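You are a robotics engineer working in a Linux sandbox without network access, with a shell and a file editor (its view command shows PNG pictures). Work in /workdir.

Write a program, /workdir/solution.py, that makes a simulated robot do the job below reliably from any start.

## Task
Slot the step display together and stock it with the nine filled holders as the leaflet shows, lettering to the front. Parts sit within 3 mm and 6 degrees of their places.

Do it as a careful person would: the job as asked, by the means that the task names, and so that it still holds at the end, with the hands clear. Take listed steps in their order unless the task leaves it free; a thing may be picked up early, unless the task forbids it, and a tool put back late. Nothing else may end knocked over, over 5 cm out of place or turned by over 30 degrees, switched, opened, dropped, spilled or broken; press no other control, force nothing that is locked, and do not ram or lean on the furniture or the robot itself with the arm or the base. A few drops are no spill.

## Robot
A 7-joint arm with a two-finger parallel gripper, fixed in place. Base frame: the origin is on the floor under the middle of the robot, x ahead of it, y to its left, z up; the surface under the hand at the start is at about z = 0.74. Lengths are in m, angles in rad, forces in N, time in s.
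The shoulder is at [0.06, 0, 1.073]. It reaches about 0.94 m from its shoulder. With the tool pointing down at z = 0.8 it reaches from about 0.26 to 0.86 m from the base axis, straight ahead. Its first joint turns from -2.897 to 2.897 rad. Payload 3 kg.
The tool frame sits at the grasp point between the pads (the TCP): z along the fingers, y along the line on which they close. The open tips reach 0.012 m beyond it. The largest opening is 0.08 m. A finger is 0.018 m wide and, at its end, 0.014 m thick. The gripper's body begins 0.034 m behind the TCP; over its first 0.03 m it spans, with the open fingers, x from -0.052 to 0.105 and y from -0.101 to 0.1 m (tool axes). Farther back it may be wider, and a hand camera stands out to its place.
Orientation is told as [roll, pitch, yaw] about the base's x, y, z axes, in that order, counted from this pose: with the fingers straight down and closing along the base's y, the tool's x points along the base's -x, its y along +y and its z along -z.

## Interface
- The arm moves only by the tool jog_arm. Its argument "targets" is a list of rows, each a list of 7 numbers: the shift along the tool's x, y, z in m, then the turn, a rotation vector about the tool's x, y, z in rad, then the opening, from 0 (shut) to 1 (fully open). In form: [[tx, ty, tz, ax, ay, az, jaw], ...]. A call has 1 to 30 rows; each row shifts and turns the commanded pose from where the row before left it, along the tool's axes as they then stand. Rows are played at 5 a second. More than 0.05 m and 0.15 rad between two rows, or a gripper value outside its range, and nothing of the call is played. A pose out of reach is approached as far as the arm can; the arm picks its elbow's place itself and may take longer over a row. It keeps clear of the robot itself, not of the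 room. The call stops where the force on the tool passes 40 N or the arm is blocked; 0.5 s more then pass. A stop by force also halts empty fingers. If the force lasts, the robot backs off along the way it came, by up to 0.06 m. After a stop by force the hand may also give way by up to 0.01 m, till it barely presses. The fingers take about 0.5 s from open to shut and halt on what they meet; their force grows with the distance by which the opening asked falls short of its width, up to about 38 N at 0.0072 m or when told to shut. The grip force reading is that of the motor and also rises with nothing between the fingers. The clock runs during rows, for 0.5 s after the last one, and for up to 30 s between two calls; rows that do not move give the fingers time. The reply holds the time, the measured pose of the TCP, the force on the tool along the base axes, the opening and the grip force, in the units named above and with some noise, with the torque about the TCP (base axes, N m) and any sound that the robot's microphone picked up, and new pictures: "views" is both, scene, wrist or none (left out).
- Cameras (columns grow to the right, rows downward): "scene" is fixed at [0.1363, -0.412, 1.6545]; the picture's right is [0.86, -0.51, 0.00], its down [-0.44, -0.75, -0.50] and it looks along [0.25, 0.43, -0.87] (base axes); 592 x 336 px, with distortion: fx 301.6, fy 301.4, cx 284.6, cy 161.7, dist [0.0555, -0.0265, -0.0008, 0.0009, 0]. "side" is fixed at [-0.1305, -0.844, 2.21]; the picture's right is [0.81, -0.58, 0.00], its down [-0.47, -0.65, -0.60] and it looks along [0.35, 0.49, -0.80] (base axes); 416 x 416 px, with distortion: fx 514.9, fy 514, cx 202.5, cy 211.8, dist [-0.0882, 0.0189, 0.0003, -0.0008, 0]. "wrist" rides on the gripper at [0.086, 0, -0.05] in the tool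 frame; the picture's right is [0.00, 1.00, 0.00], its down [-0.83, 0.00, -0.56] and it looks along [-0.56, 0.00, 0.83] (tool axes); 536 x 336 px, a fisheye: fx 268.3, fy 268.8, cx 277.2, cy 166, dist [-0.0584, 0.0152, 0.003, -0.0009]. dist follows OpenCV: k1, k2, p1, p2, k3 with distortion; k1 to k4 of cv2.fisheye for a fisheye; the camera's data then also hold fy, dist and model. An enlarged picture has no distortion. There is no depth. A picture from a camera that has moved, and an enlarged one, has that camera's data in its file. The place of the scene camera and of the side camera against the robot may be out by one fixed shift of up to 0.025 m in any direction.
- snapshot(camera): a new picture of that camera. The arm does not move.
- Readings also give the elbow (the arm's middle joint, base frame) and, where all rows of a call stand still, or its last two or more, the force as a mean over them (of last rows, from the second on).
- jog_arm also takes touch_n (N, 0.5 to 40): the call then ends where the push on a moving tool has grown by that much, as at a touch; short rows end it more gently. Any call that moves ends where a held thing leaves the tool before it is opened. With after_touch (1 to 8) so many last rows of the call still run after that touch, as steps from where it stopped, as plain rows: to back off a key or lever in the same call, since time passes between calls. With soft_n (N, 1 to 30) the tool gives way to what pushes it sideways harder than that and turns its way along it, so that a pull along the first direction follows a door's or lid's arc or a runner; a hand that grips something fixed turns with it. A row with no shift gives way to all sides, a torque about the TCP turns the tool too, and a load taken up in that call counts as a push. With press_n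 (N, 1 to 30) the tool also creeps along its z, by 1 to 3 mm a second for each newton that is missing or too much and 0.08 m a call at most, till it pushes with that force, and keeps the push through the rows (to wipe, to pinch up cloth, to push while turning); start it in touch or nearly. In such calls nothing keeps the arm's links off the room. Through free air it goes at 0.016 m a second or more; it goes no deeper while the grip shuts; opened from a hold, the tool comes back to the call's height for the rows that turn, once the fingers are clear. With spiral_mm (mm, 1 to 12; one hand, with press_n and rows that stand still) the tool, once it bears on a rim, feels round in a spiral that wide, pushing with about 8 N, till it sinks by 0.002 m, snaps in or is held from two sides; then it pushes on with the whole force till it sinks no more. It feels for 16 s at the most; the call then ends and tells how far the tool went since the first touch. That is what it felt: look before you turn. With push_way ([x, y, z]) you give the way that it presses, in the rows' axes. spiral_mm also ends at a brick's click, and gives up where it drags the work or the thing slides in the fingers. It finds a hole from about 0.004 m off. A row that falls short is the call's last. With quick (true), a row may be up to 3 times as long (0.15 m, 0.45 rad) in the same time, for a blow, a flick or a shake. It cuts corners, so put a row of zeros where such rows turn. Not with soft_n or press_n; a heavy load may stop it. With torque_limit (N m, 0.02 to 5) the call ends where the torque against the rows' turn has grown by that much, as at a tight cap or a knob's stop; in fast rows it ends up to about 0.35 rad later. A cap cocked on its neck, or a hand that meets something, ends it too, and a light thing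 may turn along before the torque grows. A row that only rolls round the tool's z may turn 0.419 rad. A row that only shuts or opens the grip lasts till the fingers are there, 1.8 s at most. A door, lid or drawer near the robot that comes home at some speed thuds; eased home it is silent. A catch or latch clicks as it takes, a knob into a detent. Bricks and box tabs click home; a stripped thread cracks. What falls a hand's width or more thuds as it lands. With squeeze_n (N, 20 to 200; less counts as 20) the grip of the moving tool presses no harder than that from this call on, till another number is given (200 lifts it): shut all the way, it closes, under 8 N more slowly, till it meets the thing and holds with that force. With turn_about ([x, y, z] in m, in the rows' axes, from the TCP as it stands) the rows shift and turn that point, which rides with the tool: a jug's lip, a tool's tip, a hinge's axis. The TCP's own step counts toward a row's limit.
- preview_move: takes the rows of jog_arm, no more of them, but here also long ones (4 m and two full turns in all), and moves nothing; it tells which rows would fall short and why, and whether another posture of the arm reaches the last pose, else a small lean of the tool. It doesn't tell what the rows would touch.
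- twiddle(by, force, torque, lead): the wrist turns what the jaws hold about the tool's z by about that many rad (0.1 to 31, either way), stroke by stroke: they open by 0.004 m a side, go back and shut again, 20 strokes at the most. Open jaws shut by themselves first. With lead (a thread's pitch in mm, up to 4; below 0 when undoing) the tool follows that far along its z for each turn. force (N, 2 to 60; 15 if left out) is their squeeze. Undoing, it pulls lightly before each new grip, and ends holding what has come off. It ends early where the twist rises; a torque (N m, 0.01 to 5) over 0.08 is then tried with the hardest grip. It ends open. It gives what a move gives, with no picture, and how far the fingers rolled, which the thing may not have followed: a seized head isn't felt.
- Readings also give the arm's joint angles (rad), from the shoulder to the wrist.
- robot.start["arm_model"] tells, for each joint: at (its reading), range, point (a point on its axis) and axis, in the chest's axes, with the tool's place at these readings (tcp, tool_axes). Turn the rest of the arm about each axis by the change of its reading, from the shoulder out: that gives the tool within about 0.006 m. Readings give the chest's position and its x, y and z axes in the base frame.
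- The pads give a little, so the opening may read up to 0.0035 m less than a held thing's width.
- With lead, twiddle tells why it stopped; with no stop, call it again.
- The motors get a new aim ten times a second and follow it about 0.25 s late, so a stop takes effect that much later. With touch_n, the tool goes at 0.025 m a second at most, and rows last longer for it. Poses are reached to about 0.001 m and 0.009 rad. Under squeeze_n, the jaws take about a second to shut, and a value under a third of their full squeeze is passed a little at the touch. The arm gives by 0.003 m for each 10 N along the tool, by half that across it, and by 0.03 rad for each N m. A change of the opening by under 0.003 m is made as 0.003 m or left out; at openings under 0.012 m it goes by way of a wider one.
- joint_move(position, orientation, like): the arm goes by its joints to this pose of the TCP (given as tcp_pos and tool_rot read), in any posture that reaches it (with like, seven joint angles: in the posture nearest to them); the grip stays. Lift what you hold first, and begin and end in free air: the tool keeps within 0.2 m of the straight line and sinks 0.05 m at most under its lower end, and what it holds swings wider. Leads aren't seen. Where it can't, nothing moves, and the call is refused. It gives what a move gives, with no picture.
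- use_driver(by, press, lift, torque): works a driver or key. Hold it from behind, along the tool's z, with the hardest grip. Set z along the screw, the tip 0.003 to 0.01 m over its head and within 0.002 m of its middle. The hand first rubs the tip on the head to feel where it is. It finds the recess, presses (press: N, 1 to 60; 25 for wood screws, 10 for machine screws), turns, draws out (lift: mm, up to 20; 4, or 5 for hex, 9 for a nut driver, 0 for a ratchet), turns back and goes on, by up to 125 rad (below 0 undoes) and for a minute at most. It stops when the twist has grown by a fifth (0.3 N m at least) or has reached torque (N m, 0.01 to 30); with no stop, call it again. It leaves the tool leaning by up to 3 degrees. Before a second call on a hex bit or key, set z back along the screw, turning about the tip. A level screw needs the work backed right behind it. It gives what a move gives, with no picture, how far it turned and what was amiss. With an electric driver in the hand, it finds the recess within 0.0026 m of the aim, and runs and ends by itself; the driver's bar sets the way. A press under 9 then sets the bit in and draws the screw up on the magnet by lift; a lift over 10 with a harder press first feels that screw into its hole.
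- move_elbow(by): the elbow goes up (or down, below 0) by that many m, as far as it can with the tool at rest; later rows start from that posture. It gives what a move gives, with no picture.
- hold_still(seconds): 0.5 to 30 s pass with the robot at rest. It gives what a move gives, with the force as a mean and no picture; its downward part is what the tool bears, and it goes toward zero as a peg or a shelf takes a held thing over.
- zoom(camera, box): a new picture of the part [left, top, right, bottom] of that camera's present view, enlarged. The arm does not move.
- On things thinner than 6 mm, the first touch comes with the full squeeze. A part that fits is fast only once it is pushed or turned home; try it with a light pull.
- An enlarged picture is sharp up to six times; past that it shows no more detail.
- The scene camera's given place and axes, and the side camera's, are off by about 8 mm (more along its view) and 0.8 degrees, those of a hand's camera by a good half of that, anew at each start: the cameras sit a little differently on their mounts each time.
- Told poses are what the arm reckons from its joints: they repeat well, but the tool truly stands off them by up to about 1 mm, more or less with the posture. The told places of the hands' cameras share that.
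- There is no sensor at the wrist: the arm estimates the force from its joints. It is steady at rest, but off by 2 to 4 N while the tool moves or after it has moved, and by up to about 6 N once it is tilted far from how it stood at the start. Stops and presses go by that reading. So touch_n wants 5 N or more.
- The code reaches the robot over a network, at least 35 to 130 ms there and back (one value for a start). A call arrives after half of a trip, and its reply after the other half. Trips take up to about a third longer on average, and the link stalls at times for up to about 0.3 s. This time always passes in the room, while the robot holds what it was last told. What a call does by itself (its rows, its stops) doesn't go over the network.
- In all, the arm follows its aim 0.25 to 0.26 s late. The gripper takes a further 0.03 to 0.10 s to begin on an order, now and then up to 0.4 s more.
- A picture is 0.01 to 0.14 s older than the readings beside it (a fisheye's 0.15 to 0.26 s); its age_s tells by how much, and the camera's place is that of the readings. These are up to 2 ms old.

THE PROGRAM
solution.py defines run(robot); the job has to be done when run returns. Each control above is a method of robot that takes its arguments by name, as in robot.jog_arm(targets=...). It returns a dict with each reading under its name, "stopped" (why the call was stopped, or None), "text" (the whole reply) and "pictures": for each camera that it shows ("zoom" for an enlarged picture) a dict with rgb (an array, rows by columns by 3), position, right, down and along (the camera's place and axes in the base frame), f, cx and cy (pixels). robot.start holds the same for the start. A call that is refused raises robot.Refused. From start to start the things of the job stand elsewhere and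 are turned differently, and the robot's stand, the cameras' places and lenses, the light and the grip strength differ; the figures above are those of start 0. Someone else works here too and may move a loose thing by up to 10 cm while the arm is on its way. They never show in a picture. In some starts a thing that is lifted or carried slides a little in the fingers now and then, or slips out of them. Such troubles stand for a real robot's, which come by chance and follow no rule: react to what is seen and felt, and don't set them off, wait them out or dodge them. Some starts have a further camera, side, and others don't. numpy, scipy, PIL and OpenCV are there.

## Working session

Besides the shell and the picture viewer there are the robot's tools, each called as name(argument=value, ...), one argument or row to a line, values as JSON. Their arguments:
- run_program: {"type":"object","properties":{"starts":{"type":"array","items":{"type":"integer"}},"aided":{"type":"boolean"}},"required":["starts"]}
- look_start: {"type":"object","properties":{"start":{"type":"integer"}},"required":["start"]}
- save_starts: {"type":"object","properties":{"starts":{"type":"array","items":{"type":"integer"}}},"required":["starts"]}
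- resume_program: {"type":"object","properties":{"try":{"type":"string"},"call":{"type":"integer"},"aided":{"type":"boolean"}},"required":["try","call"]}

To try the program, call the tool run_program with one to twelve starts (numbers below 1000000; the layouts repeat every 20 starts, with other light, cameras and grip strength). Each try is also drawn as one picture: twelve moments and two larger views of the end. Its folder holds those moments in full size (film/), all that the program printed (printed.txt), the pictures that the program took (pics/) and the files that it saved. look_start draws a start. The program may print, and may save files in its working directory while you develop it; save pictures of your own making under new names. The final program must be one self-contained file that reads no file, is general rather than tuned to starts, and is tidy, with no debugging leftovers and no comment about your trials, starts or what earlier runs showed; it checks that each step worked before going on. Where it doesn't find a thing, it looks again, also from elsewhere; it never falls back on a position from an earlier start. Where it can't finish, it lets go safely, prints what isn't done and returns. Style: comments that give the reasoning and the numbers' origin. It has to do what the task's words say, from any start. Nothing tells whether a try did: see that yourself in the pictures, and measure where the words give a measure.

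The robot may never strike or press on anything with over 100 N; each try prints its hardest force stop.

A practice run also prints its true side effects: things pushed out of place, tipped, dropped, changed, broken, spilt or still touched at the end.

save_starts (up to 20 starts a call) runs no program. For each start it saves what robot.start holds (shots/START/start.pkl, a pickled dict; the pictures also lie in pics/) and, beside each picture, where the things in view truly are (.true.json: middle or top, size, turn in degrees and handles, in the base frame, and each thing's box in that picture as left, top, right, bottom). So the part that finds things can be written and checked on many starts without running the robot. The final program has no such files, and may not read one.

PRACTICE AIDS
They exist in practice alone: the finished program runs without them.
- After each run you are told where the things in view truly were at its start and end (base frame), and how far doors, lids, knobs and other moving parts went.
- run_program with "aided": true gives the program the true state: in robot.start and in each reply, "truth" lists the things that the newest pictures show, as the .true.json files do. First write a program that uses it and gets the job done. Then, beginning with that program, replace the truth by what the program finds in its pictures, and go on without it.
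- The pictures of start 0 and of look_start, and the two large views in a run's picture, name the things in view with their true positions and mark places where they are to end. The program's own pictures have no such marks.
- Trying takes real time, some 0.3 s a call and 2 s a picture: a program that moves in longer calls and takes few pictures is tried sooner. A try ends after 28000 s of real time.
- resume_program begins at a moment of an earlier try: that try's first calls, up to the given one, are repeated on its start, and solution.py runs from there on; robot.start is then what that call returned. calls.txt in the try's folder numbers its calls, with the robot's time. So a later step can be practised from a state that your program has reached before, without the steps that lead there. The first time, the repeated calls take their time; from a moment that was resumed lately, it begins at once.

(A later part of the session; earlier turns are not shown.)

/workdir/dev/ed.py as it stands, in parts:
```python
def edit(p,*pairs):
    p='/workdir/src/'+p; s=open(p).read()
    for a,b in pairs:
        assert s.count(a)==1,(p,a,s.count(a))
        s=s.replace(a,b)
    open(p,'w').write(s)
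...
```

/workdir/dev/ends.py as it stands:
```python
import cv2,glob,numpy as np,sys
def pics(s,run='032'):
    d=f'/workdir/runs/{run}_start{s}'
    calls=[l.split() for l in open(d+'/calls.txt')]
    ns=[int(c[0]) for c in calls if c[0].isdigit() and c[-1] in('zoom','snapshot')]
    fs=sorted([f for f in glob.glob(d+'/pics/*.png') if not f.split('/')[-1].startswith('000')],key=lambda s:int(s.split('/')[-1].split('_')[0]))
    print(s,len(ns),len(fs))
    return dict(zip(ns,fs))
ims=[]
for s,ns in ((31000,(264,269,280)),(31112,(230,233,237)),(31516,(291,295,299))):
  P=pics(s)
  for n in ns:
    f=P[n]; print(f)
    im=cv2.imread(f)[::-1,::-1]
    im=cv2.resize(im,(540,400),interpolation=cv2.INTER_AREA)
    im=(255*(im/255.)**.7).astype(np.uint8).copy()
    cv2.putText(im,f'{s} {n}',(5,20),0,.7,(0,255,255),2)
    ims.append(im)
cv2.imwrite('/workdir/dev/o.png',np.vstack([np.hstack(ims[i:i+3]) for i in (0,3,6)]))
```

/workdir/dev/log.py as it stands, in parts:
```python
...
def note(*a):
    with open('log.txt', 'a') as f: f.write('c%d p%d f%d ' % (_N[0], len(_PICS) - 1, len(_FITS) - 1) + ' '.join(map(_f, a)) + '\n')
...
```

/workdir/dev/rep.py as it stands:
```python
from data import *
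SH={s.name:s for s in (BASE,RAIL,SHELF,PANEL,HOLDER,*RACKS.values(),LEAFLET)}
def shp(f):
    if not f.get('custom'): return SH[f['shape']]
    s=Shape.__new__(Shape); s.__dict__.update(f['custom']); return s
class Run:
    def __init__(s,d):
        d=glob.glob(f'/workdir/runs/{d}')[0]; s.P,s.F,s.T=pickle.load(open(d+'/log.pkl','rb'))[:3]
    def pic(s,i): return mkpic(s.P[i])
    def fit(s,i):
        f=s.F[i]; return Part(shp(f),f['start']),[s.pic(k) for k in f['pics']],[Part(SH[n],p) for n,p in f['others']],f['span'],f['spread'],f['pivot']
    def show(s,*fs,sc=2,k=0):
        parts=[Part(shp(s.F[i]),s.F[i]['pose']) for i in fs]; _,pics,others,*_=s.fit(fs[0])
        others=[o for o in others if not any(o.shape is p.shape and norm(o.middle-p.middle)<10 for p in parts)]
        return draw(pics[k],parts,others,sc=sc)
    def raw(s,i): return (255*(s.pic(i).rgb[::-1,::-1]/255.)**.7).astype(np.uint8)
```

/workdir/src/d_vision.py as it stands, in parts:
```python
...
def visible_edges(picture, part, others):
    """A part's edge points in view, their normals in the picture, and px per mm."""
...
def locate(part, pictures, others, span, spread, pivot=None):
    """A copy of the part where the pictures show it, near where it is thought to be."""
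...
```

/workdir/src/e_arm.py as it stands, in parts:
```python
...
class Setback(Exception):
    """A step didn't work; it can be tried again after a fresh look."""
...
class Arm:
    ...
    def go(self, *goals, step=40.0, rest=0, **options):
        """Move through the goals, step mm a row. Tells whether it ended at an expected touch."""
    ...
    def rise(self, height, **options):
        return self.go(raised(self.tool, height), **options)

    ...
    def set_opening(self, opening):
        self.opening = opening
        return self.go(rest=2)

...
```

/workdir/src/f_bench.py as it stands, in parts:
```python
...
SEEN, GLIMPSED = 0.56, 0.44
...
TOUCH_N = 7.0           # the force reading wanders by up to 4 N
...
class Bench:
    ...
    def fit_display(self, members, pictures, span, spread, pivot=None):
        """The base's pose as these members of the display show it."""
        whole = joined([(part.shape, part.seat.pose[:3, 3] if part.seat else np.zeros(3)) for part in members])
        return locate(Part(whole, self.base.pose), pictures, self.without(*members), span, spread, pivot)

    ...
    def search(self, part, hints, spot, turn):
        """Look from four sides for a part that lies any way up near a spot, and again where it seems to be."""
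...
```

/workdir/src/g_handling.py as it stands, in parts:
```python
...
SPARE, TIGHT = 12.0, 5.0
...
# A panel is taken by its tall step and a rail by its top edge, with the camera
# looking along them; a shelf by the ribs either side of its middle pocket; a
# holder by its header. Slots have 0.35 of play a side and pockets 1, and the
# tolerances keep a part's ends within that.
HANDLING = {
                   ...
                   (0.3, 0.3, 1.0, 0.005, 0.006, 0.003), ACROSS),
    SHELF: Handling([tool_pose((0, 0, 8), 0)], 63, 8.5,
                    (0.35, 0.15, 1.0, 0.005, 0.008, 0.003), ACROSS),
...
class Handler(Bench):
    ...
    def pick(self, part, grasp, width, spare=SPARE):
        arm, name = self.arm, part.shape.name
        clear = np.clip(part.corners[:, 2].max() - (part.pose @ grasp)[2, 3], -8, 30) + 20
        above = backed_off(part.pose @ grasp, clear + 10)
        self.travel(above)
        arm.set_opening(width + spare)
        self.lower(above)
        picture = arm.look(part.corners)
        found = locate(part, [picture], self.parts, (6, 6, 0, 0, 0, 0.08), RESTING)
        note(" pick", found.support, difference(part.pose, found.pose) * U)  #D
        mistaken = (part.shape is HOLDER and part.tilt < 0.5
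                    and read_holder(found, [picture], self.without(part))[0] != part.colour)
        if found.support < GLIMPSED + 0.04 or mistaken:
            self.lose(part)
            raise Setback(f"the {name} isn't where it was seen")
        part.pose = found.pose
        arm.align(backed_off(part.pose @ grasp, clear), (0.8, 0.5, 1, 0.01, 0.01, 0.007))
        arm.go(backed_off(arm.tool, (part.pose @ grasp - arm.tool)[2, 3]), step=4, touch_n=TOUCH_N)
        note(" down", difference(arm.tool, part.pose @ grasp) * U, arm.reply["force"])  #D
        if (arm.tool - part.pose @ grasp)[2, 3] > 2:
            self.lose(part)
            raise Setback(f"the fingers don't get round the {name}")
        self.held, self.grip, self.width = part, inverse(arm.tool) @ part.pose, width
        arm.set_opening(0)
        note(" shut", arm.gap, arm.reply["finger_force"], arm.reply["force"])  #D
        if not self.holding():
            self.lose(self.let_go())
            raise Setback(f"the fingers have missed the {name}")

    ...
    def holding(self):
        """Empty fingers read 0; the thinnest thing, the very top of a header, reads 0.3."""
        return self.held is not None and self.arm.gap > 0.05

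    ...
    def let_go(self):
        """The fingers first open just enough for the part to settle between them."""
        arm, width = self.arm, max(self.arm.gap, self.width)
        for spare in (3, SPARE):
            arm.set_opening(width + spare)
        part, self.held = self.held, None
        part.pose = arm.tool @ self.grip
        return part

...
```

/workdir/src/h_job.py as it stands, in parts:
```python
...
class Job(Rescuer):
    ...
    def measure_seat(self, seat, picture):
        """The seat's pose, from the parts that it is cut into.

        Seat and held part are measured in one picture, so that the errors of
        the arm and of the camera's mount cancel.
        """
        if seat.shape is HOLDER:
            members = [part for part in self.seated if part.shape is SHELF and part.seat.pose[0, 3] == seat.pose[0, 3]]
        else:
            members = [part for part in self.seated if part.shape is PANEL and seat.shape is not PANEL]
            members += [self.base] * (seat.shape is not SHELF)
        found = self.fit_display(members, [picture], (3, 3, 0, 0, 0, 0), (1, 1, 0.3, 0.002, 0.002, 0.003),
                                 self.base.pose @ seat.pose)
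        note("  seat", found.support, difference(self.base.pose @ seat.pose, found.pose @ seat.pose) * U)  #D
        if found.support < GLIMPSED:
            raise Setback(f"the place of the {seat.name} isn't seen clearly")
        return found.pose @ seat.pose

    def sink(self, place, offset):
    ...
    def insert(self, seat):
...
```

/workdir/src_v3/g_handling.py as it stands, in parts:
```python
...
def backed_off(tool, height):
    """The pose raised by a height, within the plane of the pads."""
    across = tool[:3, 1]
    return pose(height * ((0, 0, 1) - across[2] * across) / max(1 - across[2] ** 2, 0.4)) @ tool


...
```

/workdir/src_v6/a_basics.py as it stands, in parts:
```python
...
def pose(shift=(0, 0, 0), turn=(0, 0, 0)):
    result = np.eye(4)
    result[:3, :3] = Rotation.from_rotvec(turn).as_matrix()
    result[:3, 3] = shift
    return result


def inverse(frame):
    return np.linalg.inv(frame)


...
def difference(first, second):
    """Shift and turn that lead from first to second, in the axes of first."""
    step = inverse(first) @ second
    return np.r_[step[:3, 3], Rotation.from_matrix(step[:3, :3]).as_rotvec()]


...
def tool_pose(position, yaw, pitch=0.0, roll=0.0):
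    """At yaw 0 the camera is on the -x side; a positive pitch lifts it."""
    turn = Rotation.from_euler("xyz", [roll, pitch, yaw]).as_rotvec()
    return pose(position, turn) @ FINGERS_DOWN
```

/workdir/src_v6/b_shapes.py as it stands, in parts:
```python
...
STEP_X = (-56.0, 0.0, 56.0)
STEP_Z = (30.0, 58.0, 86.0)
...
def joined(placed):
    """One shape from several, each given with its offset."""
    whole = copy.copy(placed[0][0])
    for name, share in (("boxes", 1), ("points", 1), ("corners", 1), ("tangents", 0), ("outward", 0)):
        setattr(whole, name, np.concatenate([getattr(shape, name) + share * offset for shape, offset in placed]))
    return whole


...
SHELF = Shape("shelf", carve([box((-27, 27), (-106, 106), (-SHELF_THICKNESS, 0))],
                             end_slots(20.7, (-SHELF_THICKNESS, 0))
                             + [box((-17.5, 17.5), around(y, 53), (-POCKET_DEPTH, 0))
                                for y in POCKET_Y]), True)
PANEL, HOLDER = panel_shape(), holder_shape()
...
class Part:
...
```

resume_program(
  try="017_start5309",
  call=182,
)

```text
start 5309: the program ran to its end; ended at 431 s after 109 calls; force stops 0; side effects: none; picture: runs/035_start5309/film.png
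truly, at the start (base frame, m): stepped side panel middle [0.234, 0.794, 0.797], turned -135.0 degrees; stepped side panel middle [0.266, 0.826, 0.797], turned -135.0 degrees; name board middle [0.253, 0.443, 0.759], turned -45.0 degrees; pocket shelf middle [0.069, 0.638, 0.758], turned -45.0 degrees; filled gift holder middle [0.534, 0.353, 0.804], turned -47.0 degrees; filled gift holder middle [0.42, 0.351, 0.804], turned -88.0 degrees; filled gift holder middle [0.661, 0.352, 0.804], turned -67.0 degrees; notched rail middle [0.279, 0.468, 0.759], turned -45.0 degrees; pocket shelf middle [0.126, 0.694, 0.758], turned -45.0 degrees; filled gift holder middle [0.521, 0.224, 0.804], turned -51.0 degrees; filled gift holder middle [0.536, 0.492, 0.804], turned -138.0 degrees; filled gift holder middle [0.463, 0.282, 0.804], turned -37.0 degrees; notched rail middle [0.304, 0.494, 0.759], turned -45.0 degrees; pocket shelf middle [0.182, 0.751, 0.758], turned -45.0 degrees; filled gift holder middle [0.592, 0.295, 0.804], turned -55.0 degrees; filled gift holder middle [0.605, 0.424, 0.804], turned -48.0 degrees
truly, at the end (base frame, m): stepped side panel middle [0.33, 0.651, 0.801], turned -45.0 degrees; stepped side panel middle [0.461, 0.52, 0.801], turned -45.0 degrees; name board middle [0.343, 0.532, 0.775], turned -45.0 degrees; pocket shelf middle [0.069, 0.638, 0.758], turned -45.0 degrees; filled gift holder middle [0.534, 0.353, 0.804], turned -47.0 degrees; filled gift holder middle [0.42, 0.351, 0.804], turned -88.0 degrees; filled gift holder middle [0.661, 0.352, 0.804], turned -67.0 degrees; notched rail middle [0.421, 0.611, 0.831], turned -45.0 degrees; pocket shelf middle [0.126, 0.694, 0.758], turned -45.0 degrees; filled gift holder middle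 [0.521, 0.224, 0.804], turned -51.0 degrees; filled gift holder middle [0.536, 0.492, 0.804], turned -138.0 degrees; filled gift holder middle [0.463, 0.282, 0.804], turned -37.0 degrees; notched rail middle [0.382, 0.572, 0.803], turned -45.0 degrees; pocket shelf middle [0.182, 0.752, 0.758], turned -45.0 degrees; filled gift holder middle [0.592, 0.295, 0.804], turned -55.0 degrees; filled gift holder middle [0.605, 0.424, 0.804], turned -48.0 degrees
start z 769.91 gap 75.4 F [-0.8, 0.2, 3.0] ff 0.1 
0 z 770.01 gap 62.2 F [-1.5, -1.3, 2.4] ff 29.3 
75 z 770.11 gap 75.2 F [-2.1, -1.2, 1.6] ff 0.1 
up z 771.61 gap 75.2 F [-1.4, 0.5, -0.7] ff 0.1 
 down z 770.71 gap 75.2 F [-1.2, -0.4, -0.4] ff 0.1 
 down z 770.21 gap 75.2 F [-0.7, -0.6, 1.4] ff 0.0 
 down z 769.91 gap 75.2 F [-1.0, -0.9, 2.3] ff 0.0 
 down z 769.81 gap 75.2 F [-1.2, -1.9, 4.5] ff 0.0 
height 1.2 z 771.41 gap 75.2 F [0.0, 0.9, 1.2] ff 0.1 
  stops 0 after 5 z 771.41 gap 75.2 F [-0.2, 1.0, 1.4] ff 0.1 
height 0.8 z 770.61 gap 75.2 F [-1.5, 0.2, -0.1] ff 0.0 
  stops 0 after 5 z 770.61 gap 75.2 F [-2.0, -0.1, -1.4] ff 0.0 
height 0.4 z 770.41 gap 75.2 F [-0.2, 0.8, 0.4] ff 0.0 
  stops 0 after 5 z 770.31 gap 75.2 F [-2.1, -0.7, 1.0] ff 0.0 
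height 0.1 z 770.21 gap 75.2 F [-1.3, 0.0, 1.8] ff 0.0 
  stops 0 after 5 z 770.41 gap 75.2 F [-1.1, -0.1, 0.5] ff 0.0 
height 0.8 z 770.51 gap 75.2 F [-0.4, -0.4, 0.2] ff 0.1 
  stops 0 after 5 z 770.81 gap 75.2 F [-0.4, -0.5, 0.0] ff 0.0
```

```bash
cd /workdir && cat > dev/t9.py <<'E'
import glob,re,numpy as np
rows=[];n=0;drops=0;downs=[]
for f in sorted(glob.glob('/workdir/runs/0*/log.txt')):
    if int(f.split('/')[-2][:3])<12: continue
    cur=None
    for l in open(f):
        if '== ' in l:
            if cur is not None: rows.append(cur)
            cur=dict(f=f.split('/')[-2],z=[],drop=False,sink=[]) if re.search(r'== (front|middle|back) shelf',l) else None
        if cur is None: continue
        m=re.search(r' grip ([\d.]+) \[([^\]]*)\]',l)
        if m: cur['z'].append(float(m[2].split()[2]))
        m=re.search(r' down \[([^\]]*)\] \[([^\]]*)\]',l)
        if m and 'set' not in l: downs.append((float(m[1].split()[2]),float(m[2].split()[2])))
        m=re.search(r' sink \[[^\]]*\] \[([^\]]*)\] \[([^\]]*)\]',l)
        if m: cur['sink'].append((float(m[1].split()[2]),float(m[2].split()[2])))
        if 'left the tool' in l: cur['drop']=True
    if cur is not None: rows.append(cur)
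print(len(rows),sum(r['drop'] for r in rows))
tot=np.array([sum(r['z']) for r in rows if not r['drop'] and r['z']])
print(np.round(np.percentile(tot,[0,5,25,50,75,95,100]),2), np.round(np.sort(tot)[-10:],2))
first=np.array([r['z'][0] for r in rows if r['z']]); print('first',np.round(np.percentile(first,[0,5,25,50,75,95,100]),2))
print('down',np.round(np.percentile(np.array(downs),[0,5,25,50,75,95,100],axis=0),2).T)
s=np.array([r['sink'][-1] for r in rows if r['sink'] and not r['drop']]);print('sink',np.round(np.percentile(s,[0,5,25,50,75,95,100],axis=0),2).T)
E
python3 dev/t9.py
```

```text
134 10
[-0.55 -0.29 -0.07  0.11  0.29  3.11  8.55] [0.55 0.98 2.51 3.22 3.52 4.33 4.34 5.08 8.54 8.55]
first [-0.68 -0.33 -0.07  0.06  0.23  0.49  5.11]
down [[-1.21 -0.39 -0.02  0.17  0.33  0.63  1.03]
 [-2.2  -1.31  0.1   0.9   1.65  3.14  4.6 ]]
sink [[-0.39 -0.15 -0.02  0.13  0.26  0.49  0.76]
 [-1.8  -1.15  1.    1.85  3.    4.38  5.5 ]]
```

```bash
cd /workdir && cat > dev/t9.py <<'E'
import glob,re,numpy as np,collections
S=collections.defaultdict(list)
for f in sorted(glob.glob('/workdir/runs/0*/log.txt')):
    if int(f.split('/')[-2][:3])<16: continue
    cur=None
    for l in open(f):
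        m=re.search(r'== (?:RESCUE to )?([a-z ()]+) ',l)
        if m: cur=m[1]
        m=re.search(r'  seat ([\d.]+) \[([^\]]*)\]',l)
        if m and cur: S[cur].append((float(m[1]),f.split('/')[-2],l.split()[1],m[2]))
for k,v in S.items():
    a=np.array([x[0] for x in v]); print(k.ljust(32),len(a),np.round(np.percentile(a,[0,10,50,90]),2),min(v)[1:])
E
python3 dev/t9.py; sed -i 's/for s,ns in .*/for s,ns in ((31213,(535,539,542)),):/; s/for i in (0,3,6)/for i in (0,)/' dev/ends.py; sed -n 525,548p runs/032_start31213/calls.txt | grep zoom | tr '\n' ';'
```

```text
right side panel                 108 [0.66 0.71 0.75 0.78] ('030_start68', 'p17', '-0.17 -0.45 -0.15 0.51 0.14 -1.04')
left side panel                  114 [0.63 0.74 0.8  0.82] ('024_start21808', 'p64', '0.59 0.13 -0.24 0.04 1.73 -0.07')
front rail                       151 [0.43 0.66 0.79 0.84] ('031_start68', 'p76', '0.18 0.59 0.02 -0.26 -0.10 -2.98')
middle rail                      108 [0.34 0.65 0.81 0.86] ('031_start64', 'p204', '-0.28 -1.05 0.68 2.40 -3.53 1.39')
back rail                        90 [0.67 0.76 0.81 0.87] ('031_start80', 'p138', '1.02 -0.08 0.37 -0.49 4.62 2.00')
back shelf                       30 [0.54 0.58 0.74 0.78] ('024_start22010', 'p59', '-0.40 0.09 0.22 -0.09 1.31 0.70')
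middle shelf                     30 [0.46 0.59 0.7  0.78] ('022_start3', 'p93', '-0.46 0.35 -0.01 -0.23 -0.09 1.60')
front shelf                      28 [0.67 0.7  0.76 0.8 ] ('024_start21606', 'p47', '-0.43 0.42 0.08 -0.44 -0.14 0.77')
yellow holder (back left)        26 [0.77 0.82 0.84 0.85] ('017_start11920', 'p70', '-0.43 0.75 0.08 0.15 -0.11 -1.56')
yellow holder (back centre)      26 [0.67 0.8  0.84 0.86] ('024_start22111', 'p79', '0.78 0.46 0.04 0.20 -0.04 1.33')
yellow holder (back right)       26 [0.65 0.71 0.79 0.83] ('024_start21505', 'p78', '0.28 0.88 -0.03 0.18 0.03 -1.03')
blue holder (middle right)       23 [0.55 0.57 0.68 0.76] ('024_start21202', 'p113', '0.36 1.40 -0.03 0.10 0.02 -0.30')
blue holder (middle left)        26 [0.67 0.72 0.78 0.8 ] ('024_start21101', 'p83', '0.19 0.20 -0.09 0.27 -0.05 0.48')
blue holder (middle centre)      25 [0.47 0.62 0.75 0.79] ('016_start103', 'p114', '0.37 0.44 0.04 0.20 -0.04 -0.17')
pink holder (front left)         23 [0.73 0.77 0.82 0.85] ('024_start22111', 'p119', '-0.18 0.04 -0.11 0.25 -0.15 2.33')
pink holder (front centre)       21 [0.65 0.72 0.77 0.82] ('024_start21707', 'p107', '0.33 0.31 -0.12 0.56 -0.17 0.12')
pink holder (front right)        21 [0.58 0.6  0.71 0.8 ] ('024_start21303', 'p130', '-0.33 0.87 -0.08 0.13 -0.14 -0.41')
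529 980.4 s zoom;534 986.0 s zoom;539 1010.2 s zoom;542 1022.6 s zoom;543 1023.8 s zoom;547 1038.6 s zoom;
```

```bash
cd /workdir && sed -i 's/(535,539,542)/(534,539,542)/' dev/ends.py && python3 dev/ends.py; sed -n 529,547p runs/032_start31213/calls.txt | tr '\n' ';'
```

```text
31213 141 141
/workdir/runs/032_start31213/pics/583_zoom.png
/workdir/runs/032_start31213/pics/589_zoom.png
/workdir/runs/032_start31213/pics/592_zoom.png
529 980.4 s zoom;530 981.9 s jog_arm;531 983.7 s jog_arm;532 984.9 s jog_arm;533 986.0 s hold_still;534 986.0 s zoom;535 992.8 s jog_arm;536 1004.8 s jog_arm;537 1009.0 s jog_arm;538 1010.1 s hold_still;539 1010.2 s zoom;540 1021.4 s jog_arm;541 1022.5 s hold_still;542 1022.6 s zoom;543 1023.8 s zoom;544 1030.0 s preview_move;545 1037.4 s jog_arm;546 1038.5 s hold_still;547 1038.6 s zoom;
```

View /workdir/dev/o.png

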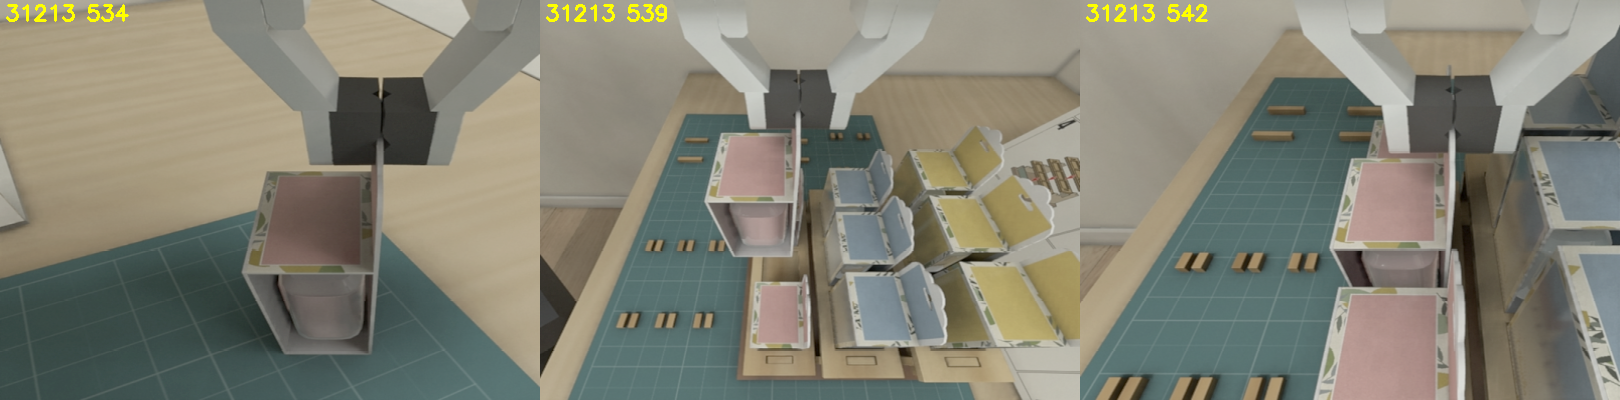

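```bash
cd /workdir && cat > dev/t9.py <<'E'
import glob,re,numpy as np,collections
C=collections.Counter()
for f in sorted(glob.glob('/workdir/runs/0*/log.txt')):
    if int(f.split('/')[-2][:3])<12: continue
    cur=None; rows=collections.defaultdict(list)
    for l in open(f):
        if '== ' in l:
            m=re.search(r'== (\w+) holder \(\w+ (\w+)\)',l); cur=None
            if m: cur=[m[2][0]]; rows[m[1]].append(cur)
        m=re.search(r'  seat ([\d.]+) \[([^\]]*)\]',l)
        if m and cur: cur.append((m[1],l.split()[2],' '.join(m[2].split()[:2])))
    for k,v in rows.items():
        o=''.join(x[0] for x in v); C[o]+=1
        if o not in('lcr','rcl','l','r','lc','rc'): print(f.split('/')[-2],k,v[-2:])
print(C)
E
python3 dev/t9.py; grep -n -A75 "^def refine" src/d_vision.py | cut -d- -f2- | head -130; grep -n -A12 "^def joined" src/*.py | cut -d- -f3-
```

```text
014_start11 yellow [['l', ('0.87', 'f122', '0.92 0.10')], ['c', ('0.84', 'f127', '1.16 0.43')]]
014_start3 blue [['l'], ['l']]
016_start103 blue [['l', ('0.78', 'f358', '-0.01 0.30')], ['c', ('0.47', 'f366', '0.37 0.44')]]
017_start10819 yellow [['r', ('0.78', 'f257', '-0.15 -0.18')], ['c', ('0.82', 'f277', '-0.12 0.14')]]
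017_start11920 blue [['c', ('0.78', 'f445', '-0.08 0.64')], ['r', ('0.68', 'f473', '-0.10 0.42')]]
017_start2001 pink [['c', ('0.79', 'f474', '-0.35 -0.07')], ['r', ('0.82', 'f502', '-0.30 0.22')]]
017_start4204 pink [['r'], ['r', ('0.82', 'f460', '-0.00 -0.31')]]
017_start8615 blue [['l', ('0.81', 'f356', '-0.41 0.02')], ['c', ('0.59', 'f376', '-0.29 0.21')]]
022_start11 yellow [['l', ('0.85', 'f407', '0.52 0.22')], ['c', ('0.87', 'f427', '0.58 0.47')]]
022_start11 blue [['l', ('0.80', 'f520', '0.16 0.28')], ['c', ('0.74', 'f548', '0.22 0.39')]]
022_start14 yellow [['c', ('0.82', 'f305', '-0.18 0.07')], ['r', ('0.82', 'f325', '-0.16 -0.08')]]
022_start14 blue [['l', ('0.81', 'f494', '-1.27 -0.56')], ['c', ('0.80', 'f514', '-0.96 -0.04')]]
022_start5 yellow [['r', ('0.69', 'f401', '0.60 2.00')], ['l']]
022_start5 blue [['r'], ['r', ('0.64', 'f579', '0.27 1.13')]]
022_start5 pink [['l'], ['l']]
024_start21000 blue [['c', ('0.77', 'f514', '-0.17 -0.14')], ['r', ('0.73', 'f542', '0.13 -0.02')]]
024_start21101 pink [['r'], ['r', ('0.65', 'f514', '-0.29 0.42')]]
024_start21202 blue [['c', ('0.72', 'f420', '0.08 1.24')], ['r', ('0.55', 'f456', '0.36 1.40')]]
024_start21303 blue [['c'], ['c', ('0.49', 'f432', '-0.50 0.65')]]
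024_start21505 blue [['c', ('0.78', 'f455', '-0.02 0.36')], ['r', ('0.68', 'f475', '0.29 0.55')]]
024_start21505 pink [['r'], ['r', ('0.67', 'f665', '0.33 0.28')]]
024_start21606 blue [['c', ('0.74', 'f369', '0.21 -0.03')], ['r', ('0.66', 'f389', '0.50 -0.21')]]
024_start22111 yellow [['l', ('0.82', 'f274', '0.25 0.55')], ['c', ('0.67', 'f286', '0.78 0.46')]]
025_start34 yellow [['r'], ['r', ('0.89', 'f836', '0.57 0.26')]]
025_start37 yellow [['r'], ['r', ('0.81', 'f623', '0.27 -0.32')]]
025_start37 pink [['c', ('0.72', 'f852', '0.27 -0.14')], ['r', ('0.65', 'f881', '0.40 0.30')]]
025_start43 yellow [['r'], ['r', ('0.78', 'f678', '0.56 -0.31')]]
025_start43 blue [['c', ('0.76', 'f784', '0.88 -0.50')], ['r', ('0.60', 'f805', '0.83 -0.29')]]
Counter({'lcr': 58, 'lcrr': 5, 'rlc': 4, 'lccr': 4, 'l': 2, 'lrcr': 2, 'llc': 2, 'rlcr': 2, 'lc': 2, 'llll': 1, 'lrc': 1, 'rllc': 1, 'lcrrl': 1, 'lll': 1, 'rlcc': 1, 'lccrr': 1, 'llccr': 1, 'llcrr': 1})
95:def refine(part, pictures, others, pivot, expected, spread):
    """Fit a part's pose to the edges in the pictures.

    spread tells how far it may well be from the expected pose, along and
    about the pivot's axes. Each model point is drawn to the edges near it,
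    within a window that narrows; support is the share that ends on one.
    """
    probes = [pose(shift) for shift in 0.05 * np.eye(3)]
    probes += [pose(turn=turn) for turn in 0.0005 * np.eye(3)]
    sizes = np.repeat([0.05, 0.0005], 3)
    prior = np.diag(1 / np.square(spread))
    for windows in ((1.0, 0.7, 0.5, 0.4), (0.4, 0.3, 0.2, 0.2, 0.2)):
        so_far = difference(pivot, part.pose @ inverse(expected) @ pivot)
        views = []
        for picture in pictures:
            points, normals, scale = visible_edges(picture, part, others)
            if len(points) < 4:
                continue
            pixels = picture.project(points)
            moves = [picture.project(transform(pivot @ probe @ inverse(pivot), points)) - pixels
                     for probe in probes]
            jacobian = (np.array(moves) * normals).sum(axis=2).T / sizes
            reach = min(3 * windows[0] * scale.max(), 40)
            views.append((jacobian, scale, *edge_crossings(picture, pixels, normals, reach)))
        step, part.support = np.zeros(6), 0.0
        if not views:
            return part
        for window in windows:
            matrix, vector, shares = prior.copy(), -prior @ so_far, []
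            for jacobian, scale, offsets, strength in views:
                width = np.hypot(window * scale, 0.55)
                near = np.exp(-0.5 * ((offsets - (jacobian @ step)[:, None]) / width[:, None]) ** 2)
                pull = near * strength ** 2 + 1e-12
                target = (pull * offsets).sum(axis=1) / pull.sum(axis=1)
                shares.append((near * strength ** 4 / (1 + strength ** 4)).max(axis=1))
                # Neighbouring points share their errors, so each counts for little.
                weight = shares[-1] / (2 * width) ** 2
                matrix += jacobian.T * weight @ jacobian
                vector += jacobian.T * weight @ target
            step = np.linalg.solve(matrix, vector)
        part.pose = nudged(pivot, step) @ inverse(pivot) @ part.pose
        shares = np.concatenate(shares)
        part.support = shares.sum() / (len(shares) + 10)
    return part


def best(fits):
    return max(fits, key=lambda fit: fit.support)


def locate(part, pictures, others, span, spread, pivot=None):
    """A copy of the part where the pictures show it, near where it is thought to be."""
    pivot = pose(part.middle, (0, 0, heading(part.pose))) if pivot is None else pivot
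    others = [other for other in others if other is not part]
    fits = [refine(Part(part.shape, start), pictures, others, pivot, part.pose, spread)
            for start in [part.pose, *likely_poses(part, pictures, others, pivot, span)]]
    return max(fits, key=lambda fit: fit.support + 0.03 * (fit is fits[0]))


class Plan:
    """Views from above of a rectangle on the table, made from several pictures."""

    def __init__(self, pictures, frame, size, cell):
        self.pictures, self.frame, self.cell = pictures, at_height(frame, 0), cell
        self.x, self.y = (np.arange(-side / 2, side / 2, cell) for side in size)
        self.rises = {}

    def layers(self, z):
        """Each picture laid on the plane at height z, and where it covers that."""
        grid = np.stack(np.meshgrid(self.x, self.y, [z]), axis=-1)[:, :, 0]
        points = transform(self.frame, grid)
        for picture in self.pictures:
            pixels = picture.project(points)
            yield picture.colours(pixels), picture.contains(pixels)

    def rise(self, z):
src/b_shapes.py:109:def joined(placed):
    """One shape from several, each given with its offset."""
    whole = copy.copy(placed[0][0])
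    for name, share in (("boxes", 1), ("points", 1), ("corners", 1), ("tangents", 0), ("outward", 0)):
        setattr(whole, name, np.concatenate([getattr(shape, name) + share * offset for shape, offset in placed]))
    return whole


def end_slots(length, z):
    return [box(around(0, length), around(y, 6.7), z) for y in (-PANEL_Y, PANEL_Y)]


def panel_shape():
```

```bash
cd /workdir && cat dev/py; cat > dev/t9.py <<'E'
from rep import *
import re
U=np.array([1,1,1,1e3,1e3,1e3])
for run,fs in (('016_start103',[366,358]),('017_start8615',[376,356]),('024_start21303',[432]),('024_start22111',[286]),('024_start21202',[456,420]),('017_start10819',[277]),('022_start11',[427,548]),('022_start14',[514]),('025_start43',[805]),('025_start37',[881,852]),('024_start21101',[514])):
    R=Run(run)
    for i in fs:
        part,pics,others,span,spread,pivot=R.fit(i)
        B=part.pose; x=(inverse(B)@pivot)[0,3]; k=np.argmin(abs(np.array(STEP_X)-x))
        own=[(SHELF,np.array([STEP_X[k],0,STEP_Z[k]+9]))]
        rel=lambda o:(inverse(B)@o.pose)[:3,3]
        row=[o for o in others if o.shape is HOLDER and abs(rel(o)[0]-x)<.01 and abs(rel(o)[2]-(inverse(B)@pivot)[2,3])<.01]
        shelves=[o for o in others if o.shape is SHELF]
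        out=[]
        for extra in ([],row,shelves,shelves+row):
            whole=joined(own+[(o.shape,rel(o)) for o in extra])
            rest=[o for o in others if o not in extra]
            f=locate(Part(whole,B),pics,rest,span,spread,pivot)
            d=difference(pivot,f.pose@inverse(B)@pivot)
            out.append('%.2f n%3d (%5.2f %5.2f)'%(f.support,len(visible_edges(pics[0],f,rest)[0]),d[0],d[1]))
        print(run.ljust(15),i,k,len(row),' | '.join(out))
E
dev/py t9.py
```

```text
#!/bin/bash
cd /workdir/dev; PYTHONPATH=$PYTHONPATH:/workdir/dev python3 "$@"
016_start103    366 1 2 0.47 n 75 ( 0.37  0.44) | 0.64 n326 ( 0.71  0.60) | 0.69 n417 ( 0.32  0.48) | 0.69 n629 ( 0.65  0.58)
016_start103    358 1 1 0.78 n127 (-0.01  0.30) | 0.78 n127 (-0.01  0.30) | 0.72 n401 (-0.08  0.46) | 0.72 n401 (-0.08  0.46)
017_start8615   376 1 2 0.59 n 57 (-0.29  0.21) | 0.77 n196 (-0.53 -0.77) | 0.76 n410 (-0.27  0.34) | 0.74 n558 (-0.38 -0.04)
017_start8615   356 1 1 0.81 n122 (-0.41  0.02) | 0.81 n122 (-0.41  0.02) | 0.76 n388 (-0.42  0.11) | 0.76 n388 (-0.42  0.11)
024_start21303  432 1 2 0.49 n 69 (-0.50  0.65) | 0.64 n216 (-0.81  0.43) | 0.68 n434 (-0.28  0.57) | 0.63 n548 (-0.44  0.32)
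024_start22111  286 2 2 0.67 n 75 ( 0.78  0.46) | 0.87 n192 ( 0.76  0.08) | 0.82 n484 ( 0.66 -0.04) | 0.84 n608 ( 0.59  0.00)
024_start21202  456 1 2 0.55 n182 ( 0.36  1.40) | 0.56 n218 ( 0.33  1.32) | 0.68 n678 ( 0.38  1.22) | 0.68 n720 ( 0.37  1.22)
024_start21202  420 1 1 0.72 n177 ( 0.08  1.24) | 0.72 n190 ( 0.02  1.21) | 0.72 n545 ( 0.07  1.01) | 0.73 n558 ( 0.06  1.00)
017_start10819  277 2 2 0.82 n 58 (-0.12  0.14) | 0.77 n190 (-0.23 -0.73) | 0.84 n458 (-0.11 -0.45) | 0.82 n592 (-0.19 -0.53)
022_start11     427 2 2 0.87 n108 ( 0.58  0.47) | 0.87 n254 ( 0.55  0.10) | 0.82 n523 ( 0.45  0.17) | 0.84 n668 ( 0.48  0.18)
022_start11     548 1 1 0.74 n173 ( 0.22  0.39) | 0.73 n197 ( 0.14  0.37) | 0.74 n517 ( 0.41  0.53) | 0.71 n575 ( 0.42  0.51)
022_start14     514 1 1 0.80 n149 (-0.96 -0.04) | 0.83 n185 (-1.00 -0.06) | 0.77 n538 (-0.85 -0.08) | 0.78 n566 (-0.87 -0.10)
025_start43     805 1 2 0.60 n215 ( 0.83 -0.29) | 0.63 n263 ( 0.81 -0.33) | 0.74 n632 ( 0.86 -0.16) | 0.74 n678 ( 0.83 -0.17)
025_start37     881 0 2 0.65 n135 ( 0.40  0.30) | 0.69 n212 ( 0.43  0.34) | 0.57 n297 ( 0.43  0.26) | 0.61 n383 ( 0.46  0.31)
025_start37     852 0 1 0.72 n158 ( 0.27 -0.14) | 0.73 n192 ( 0.28 -0.14) | 0.61 n315 ( 0.26 -0.15) | 0.62 n349 ( 0.26 -0.14)
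024_start21101  514 0 2 0.65 n138 (-0.29  0.42) | 0.67 n194 (-0.32  0.39) | 0.54 n349 (-0.09  0.49) | 0.55 n410 (-0.14  0.43)
```

```bash
cd /workdir && python3 - <<'E'
import sys; sys.path.insert(0,'dev')
from ed import edit
edit('g_handling.py',
("""# looking along them; a shelf by the ribs either side of its middle pocket; a
# holder by its header. Slots have 0.35 of play a side and pockets 1, and the
# tolerances keep a part's ends within that.""",
"""# looking along them; a shelf by the ribs either side of its middle pocket, the
# tips 1 over the pockets' floors; a holder by its header. Slots have 0.35 of
# play a side and pockets 1, and the tolerances keep a part's ends within that."""),
("tool_pose((0, 0, 8), 0)], 63","tool_pose((0, 0, 8.5), 0)], 63"),
("""        arm.go(backed_off(arm.tool, (part.pose @ grasp - arm.tool)[2, 3]), step=4, touch_n=TOUCH_N)
""","""        goal = backed_off(arm.tool, (part.pose @ grasp - arm.tool)[2, 3])
        # The tips may end just over something hard, so the last steps are short.
        arm.go(*(backed_off(goal, height) for height in (3.6, 2.4, 1.2, 0)), step=4, touch_n=TOUCH_N)
"""),
("""        \"\"\"Empty fingers read 0; the thinnest thing, the very top of a header, reads 0.3.\"\"\"
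        return self.held is not None and self.arm.gap > 0.05""",
"""        \"\"\"Shut on nothing, the fingers read 0; on the thinnest thing, the very top of a header, 0.3.\"\"\"
        return self.held is not None and self.arm.opening == 0 and self.arm.gap > 0.05"""),
("""        for spare in (3, SPARE):
            arm.set_opening(width + spare)
""","""        if self.held.shape is SHELF:
            # The push comes off first, or the tips would spring down on the pockets' floors.
            arm.rise(1.2)
        for spare in (3, SPARE):
            arm.set_opening(width + spare)
"""))
edit('h_job.py',
("""            members = [part for part in self.seated if part.shape is SHELF and part.seat.pose[0, 3] == seat.pose[0, 3]]
        else:
            members = [part for part in self.seated if part.shape is PANEL and seat.shape is not PANEL]
            members += [self.base] * (seat.shape is not SHELF)
        found = self.fit_display(members, [picture], (3, 3, 0, 0, 0, 0), (1, 1, 0.3, 0.002, 0.002, 0.003),
                                 self.base.pose @ seat.pose)
        note("  seat", found.support, difference(self.base.pose @ seat.pose, found.pose @ seat.pose) * U)  #D
        if found.support < GLIMPSED:
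            raise Setback(f"the place of the {seat.name} isn't seen clearly")
        return found.pose @ seat.pose
""","""            shelves = [part for part in self.seated if part.shape is SHELF]
            # Where its neighbours hide a holder's shelf, they and the other shelves stand in for that.
            choices = [[shelf for shelf in shelves if shelf.seat.pose[0, 3] == seat.pose[0, 3]],
                       [*shelves, *filter(seat.takes, self.seated)]]
        else:
            panels = [part for part in self.seated if part.shape is PANEL and seat.shape is not PANEL]
            choices = [panels + [self.base] * (seat.shape is not SHELF)]
        for members in choices:
            found = self.fit_display(members, [picture], (3, 3, 0, 0, 0, 0), (1, 1, 0.3, 0.002, 0.002, 0.003),
                                     self.base.pose @ seat.pose)
            note("  seat", found.support, difference(self.base.pose @ seat.pose, found.pose @ seat.pose) * U)  #D
            if found.support > GLIMPSED:
                return found.pose @ seat.pose
        raise Setback(f"the place of the {seat.name} isn't seen clearly")
"""))
E
diff -r src src_v6 | grep -c '^<'; dev/mk.sh dev/log.py
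```

```text
25
```

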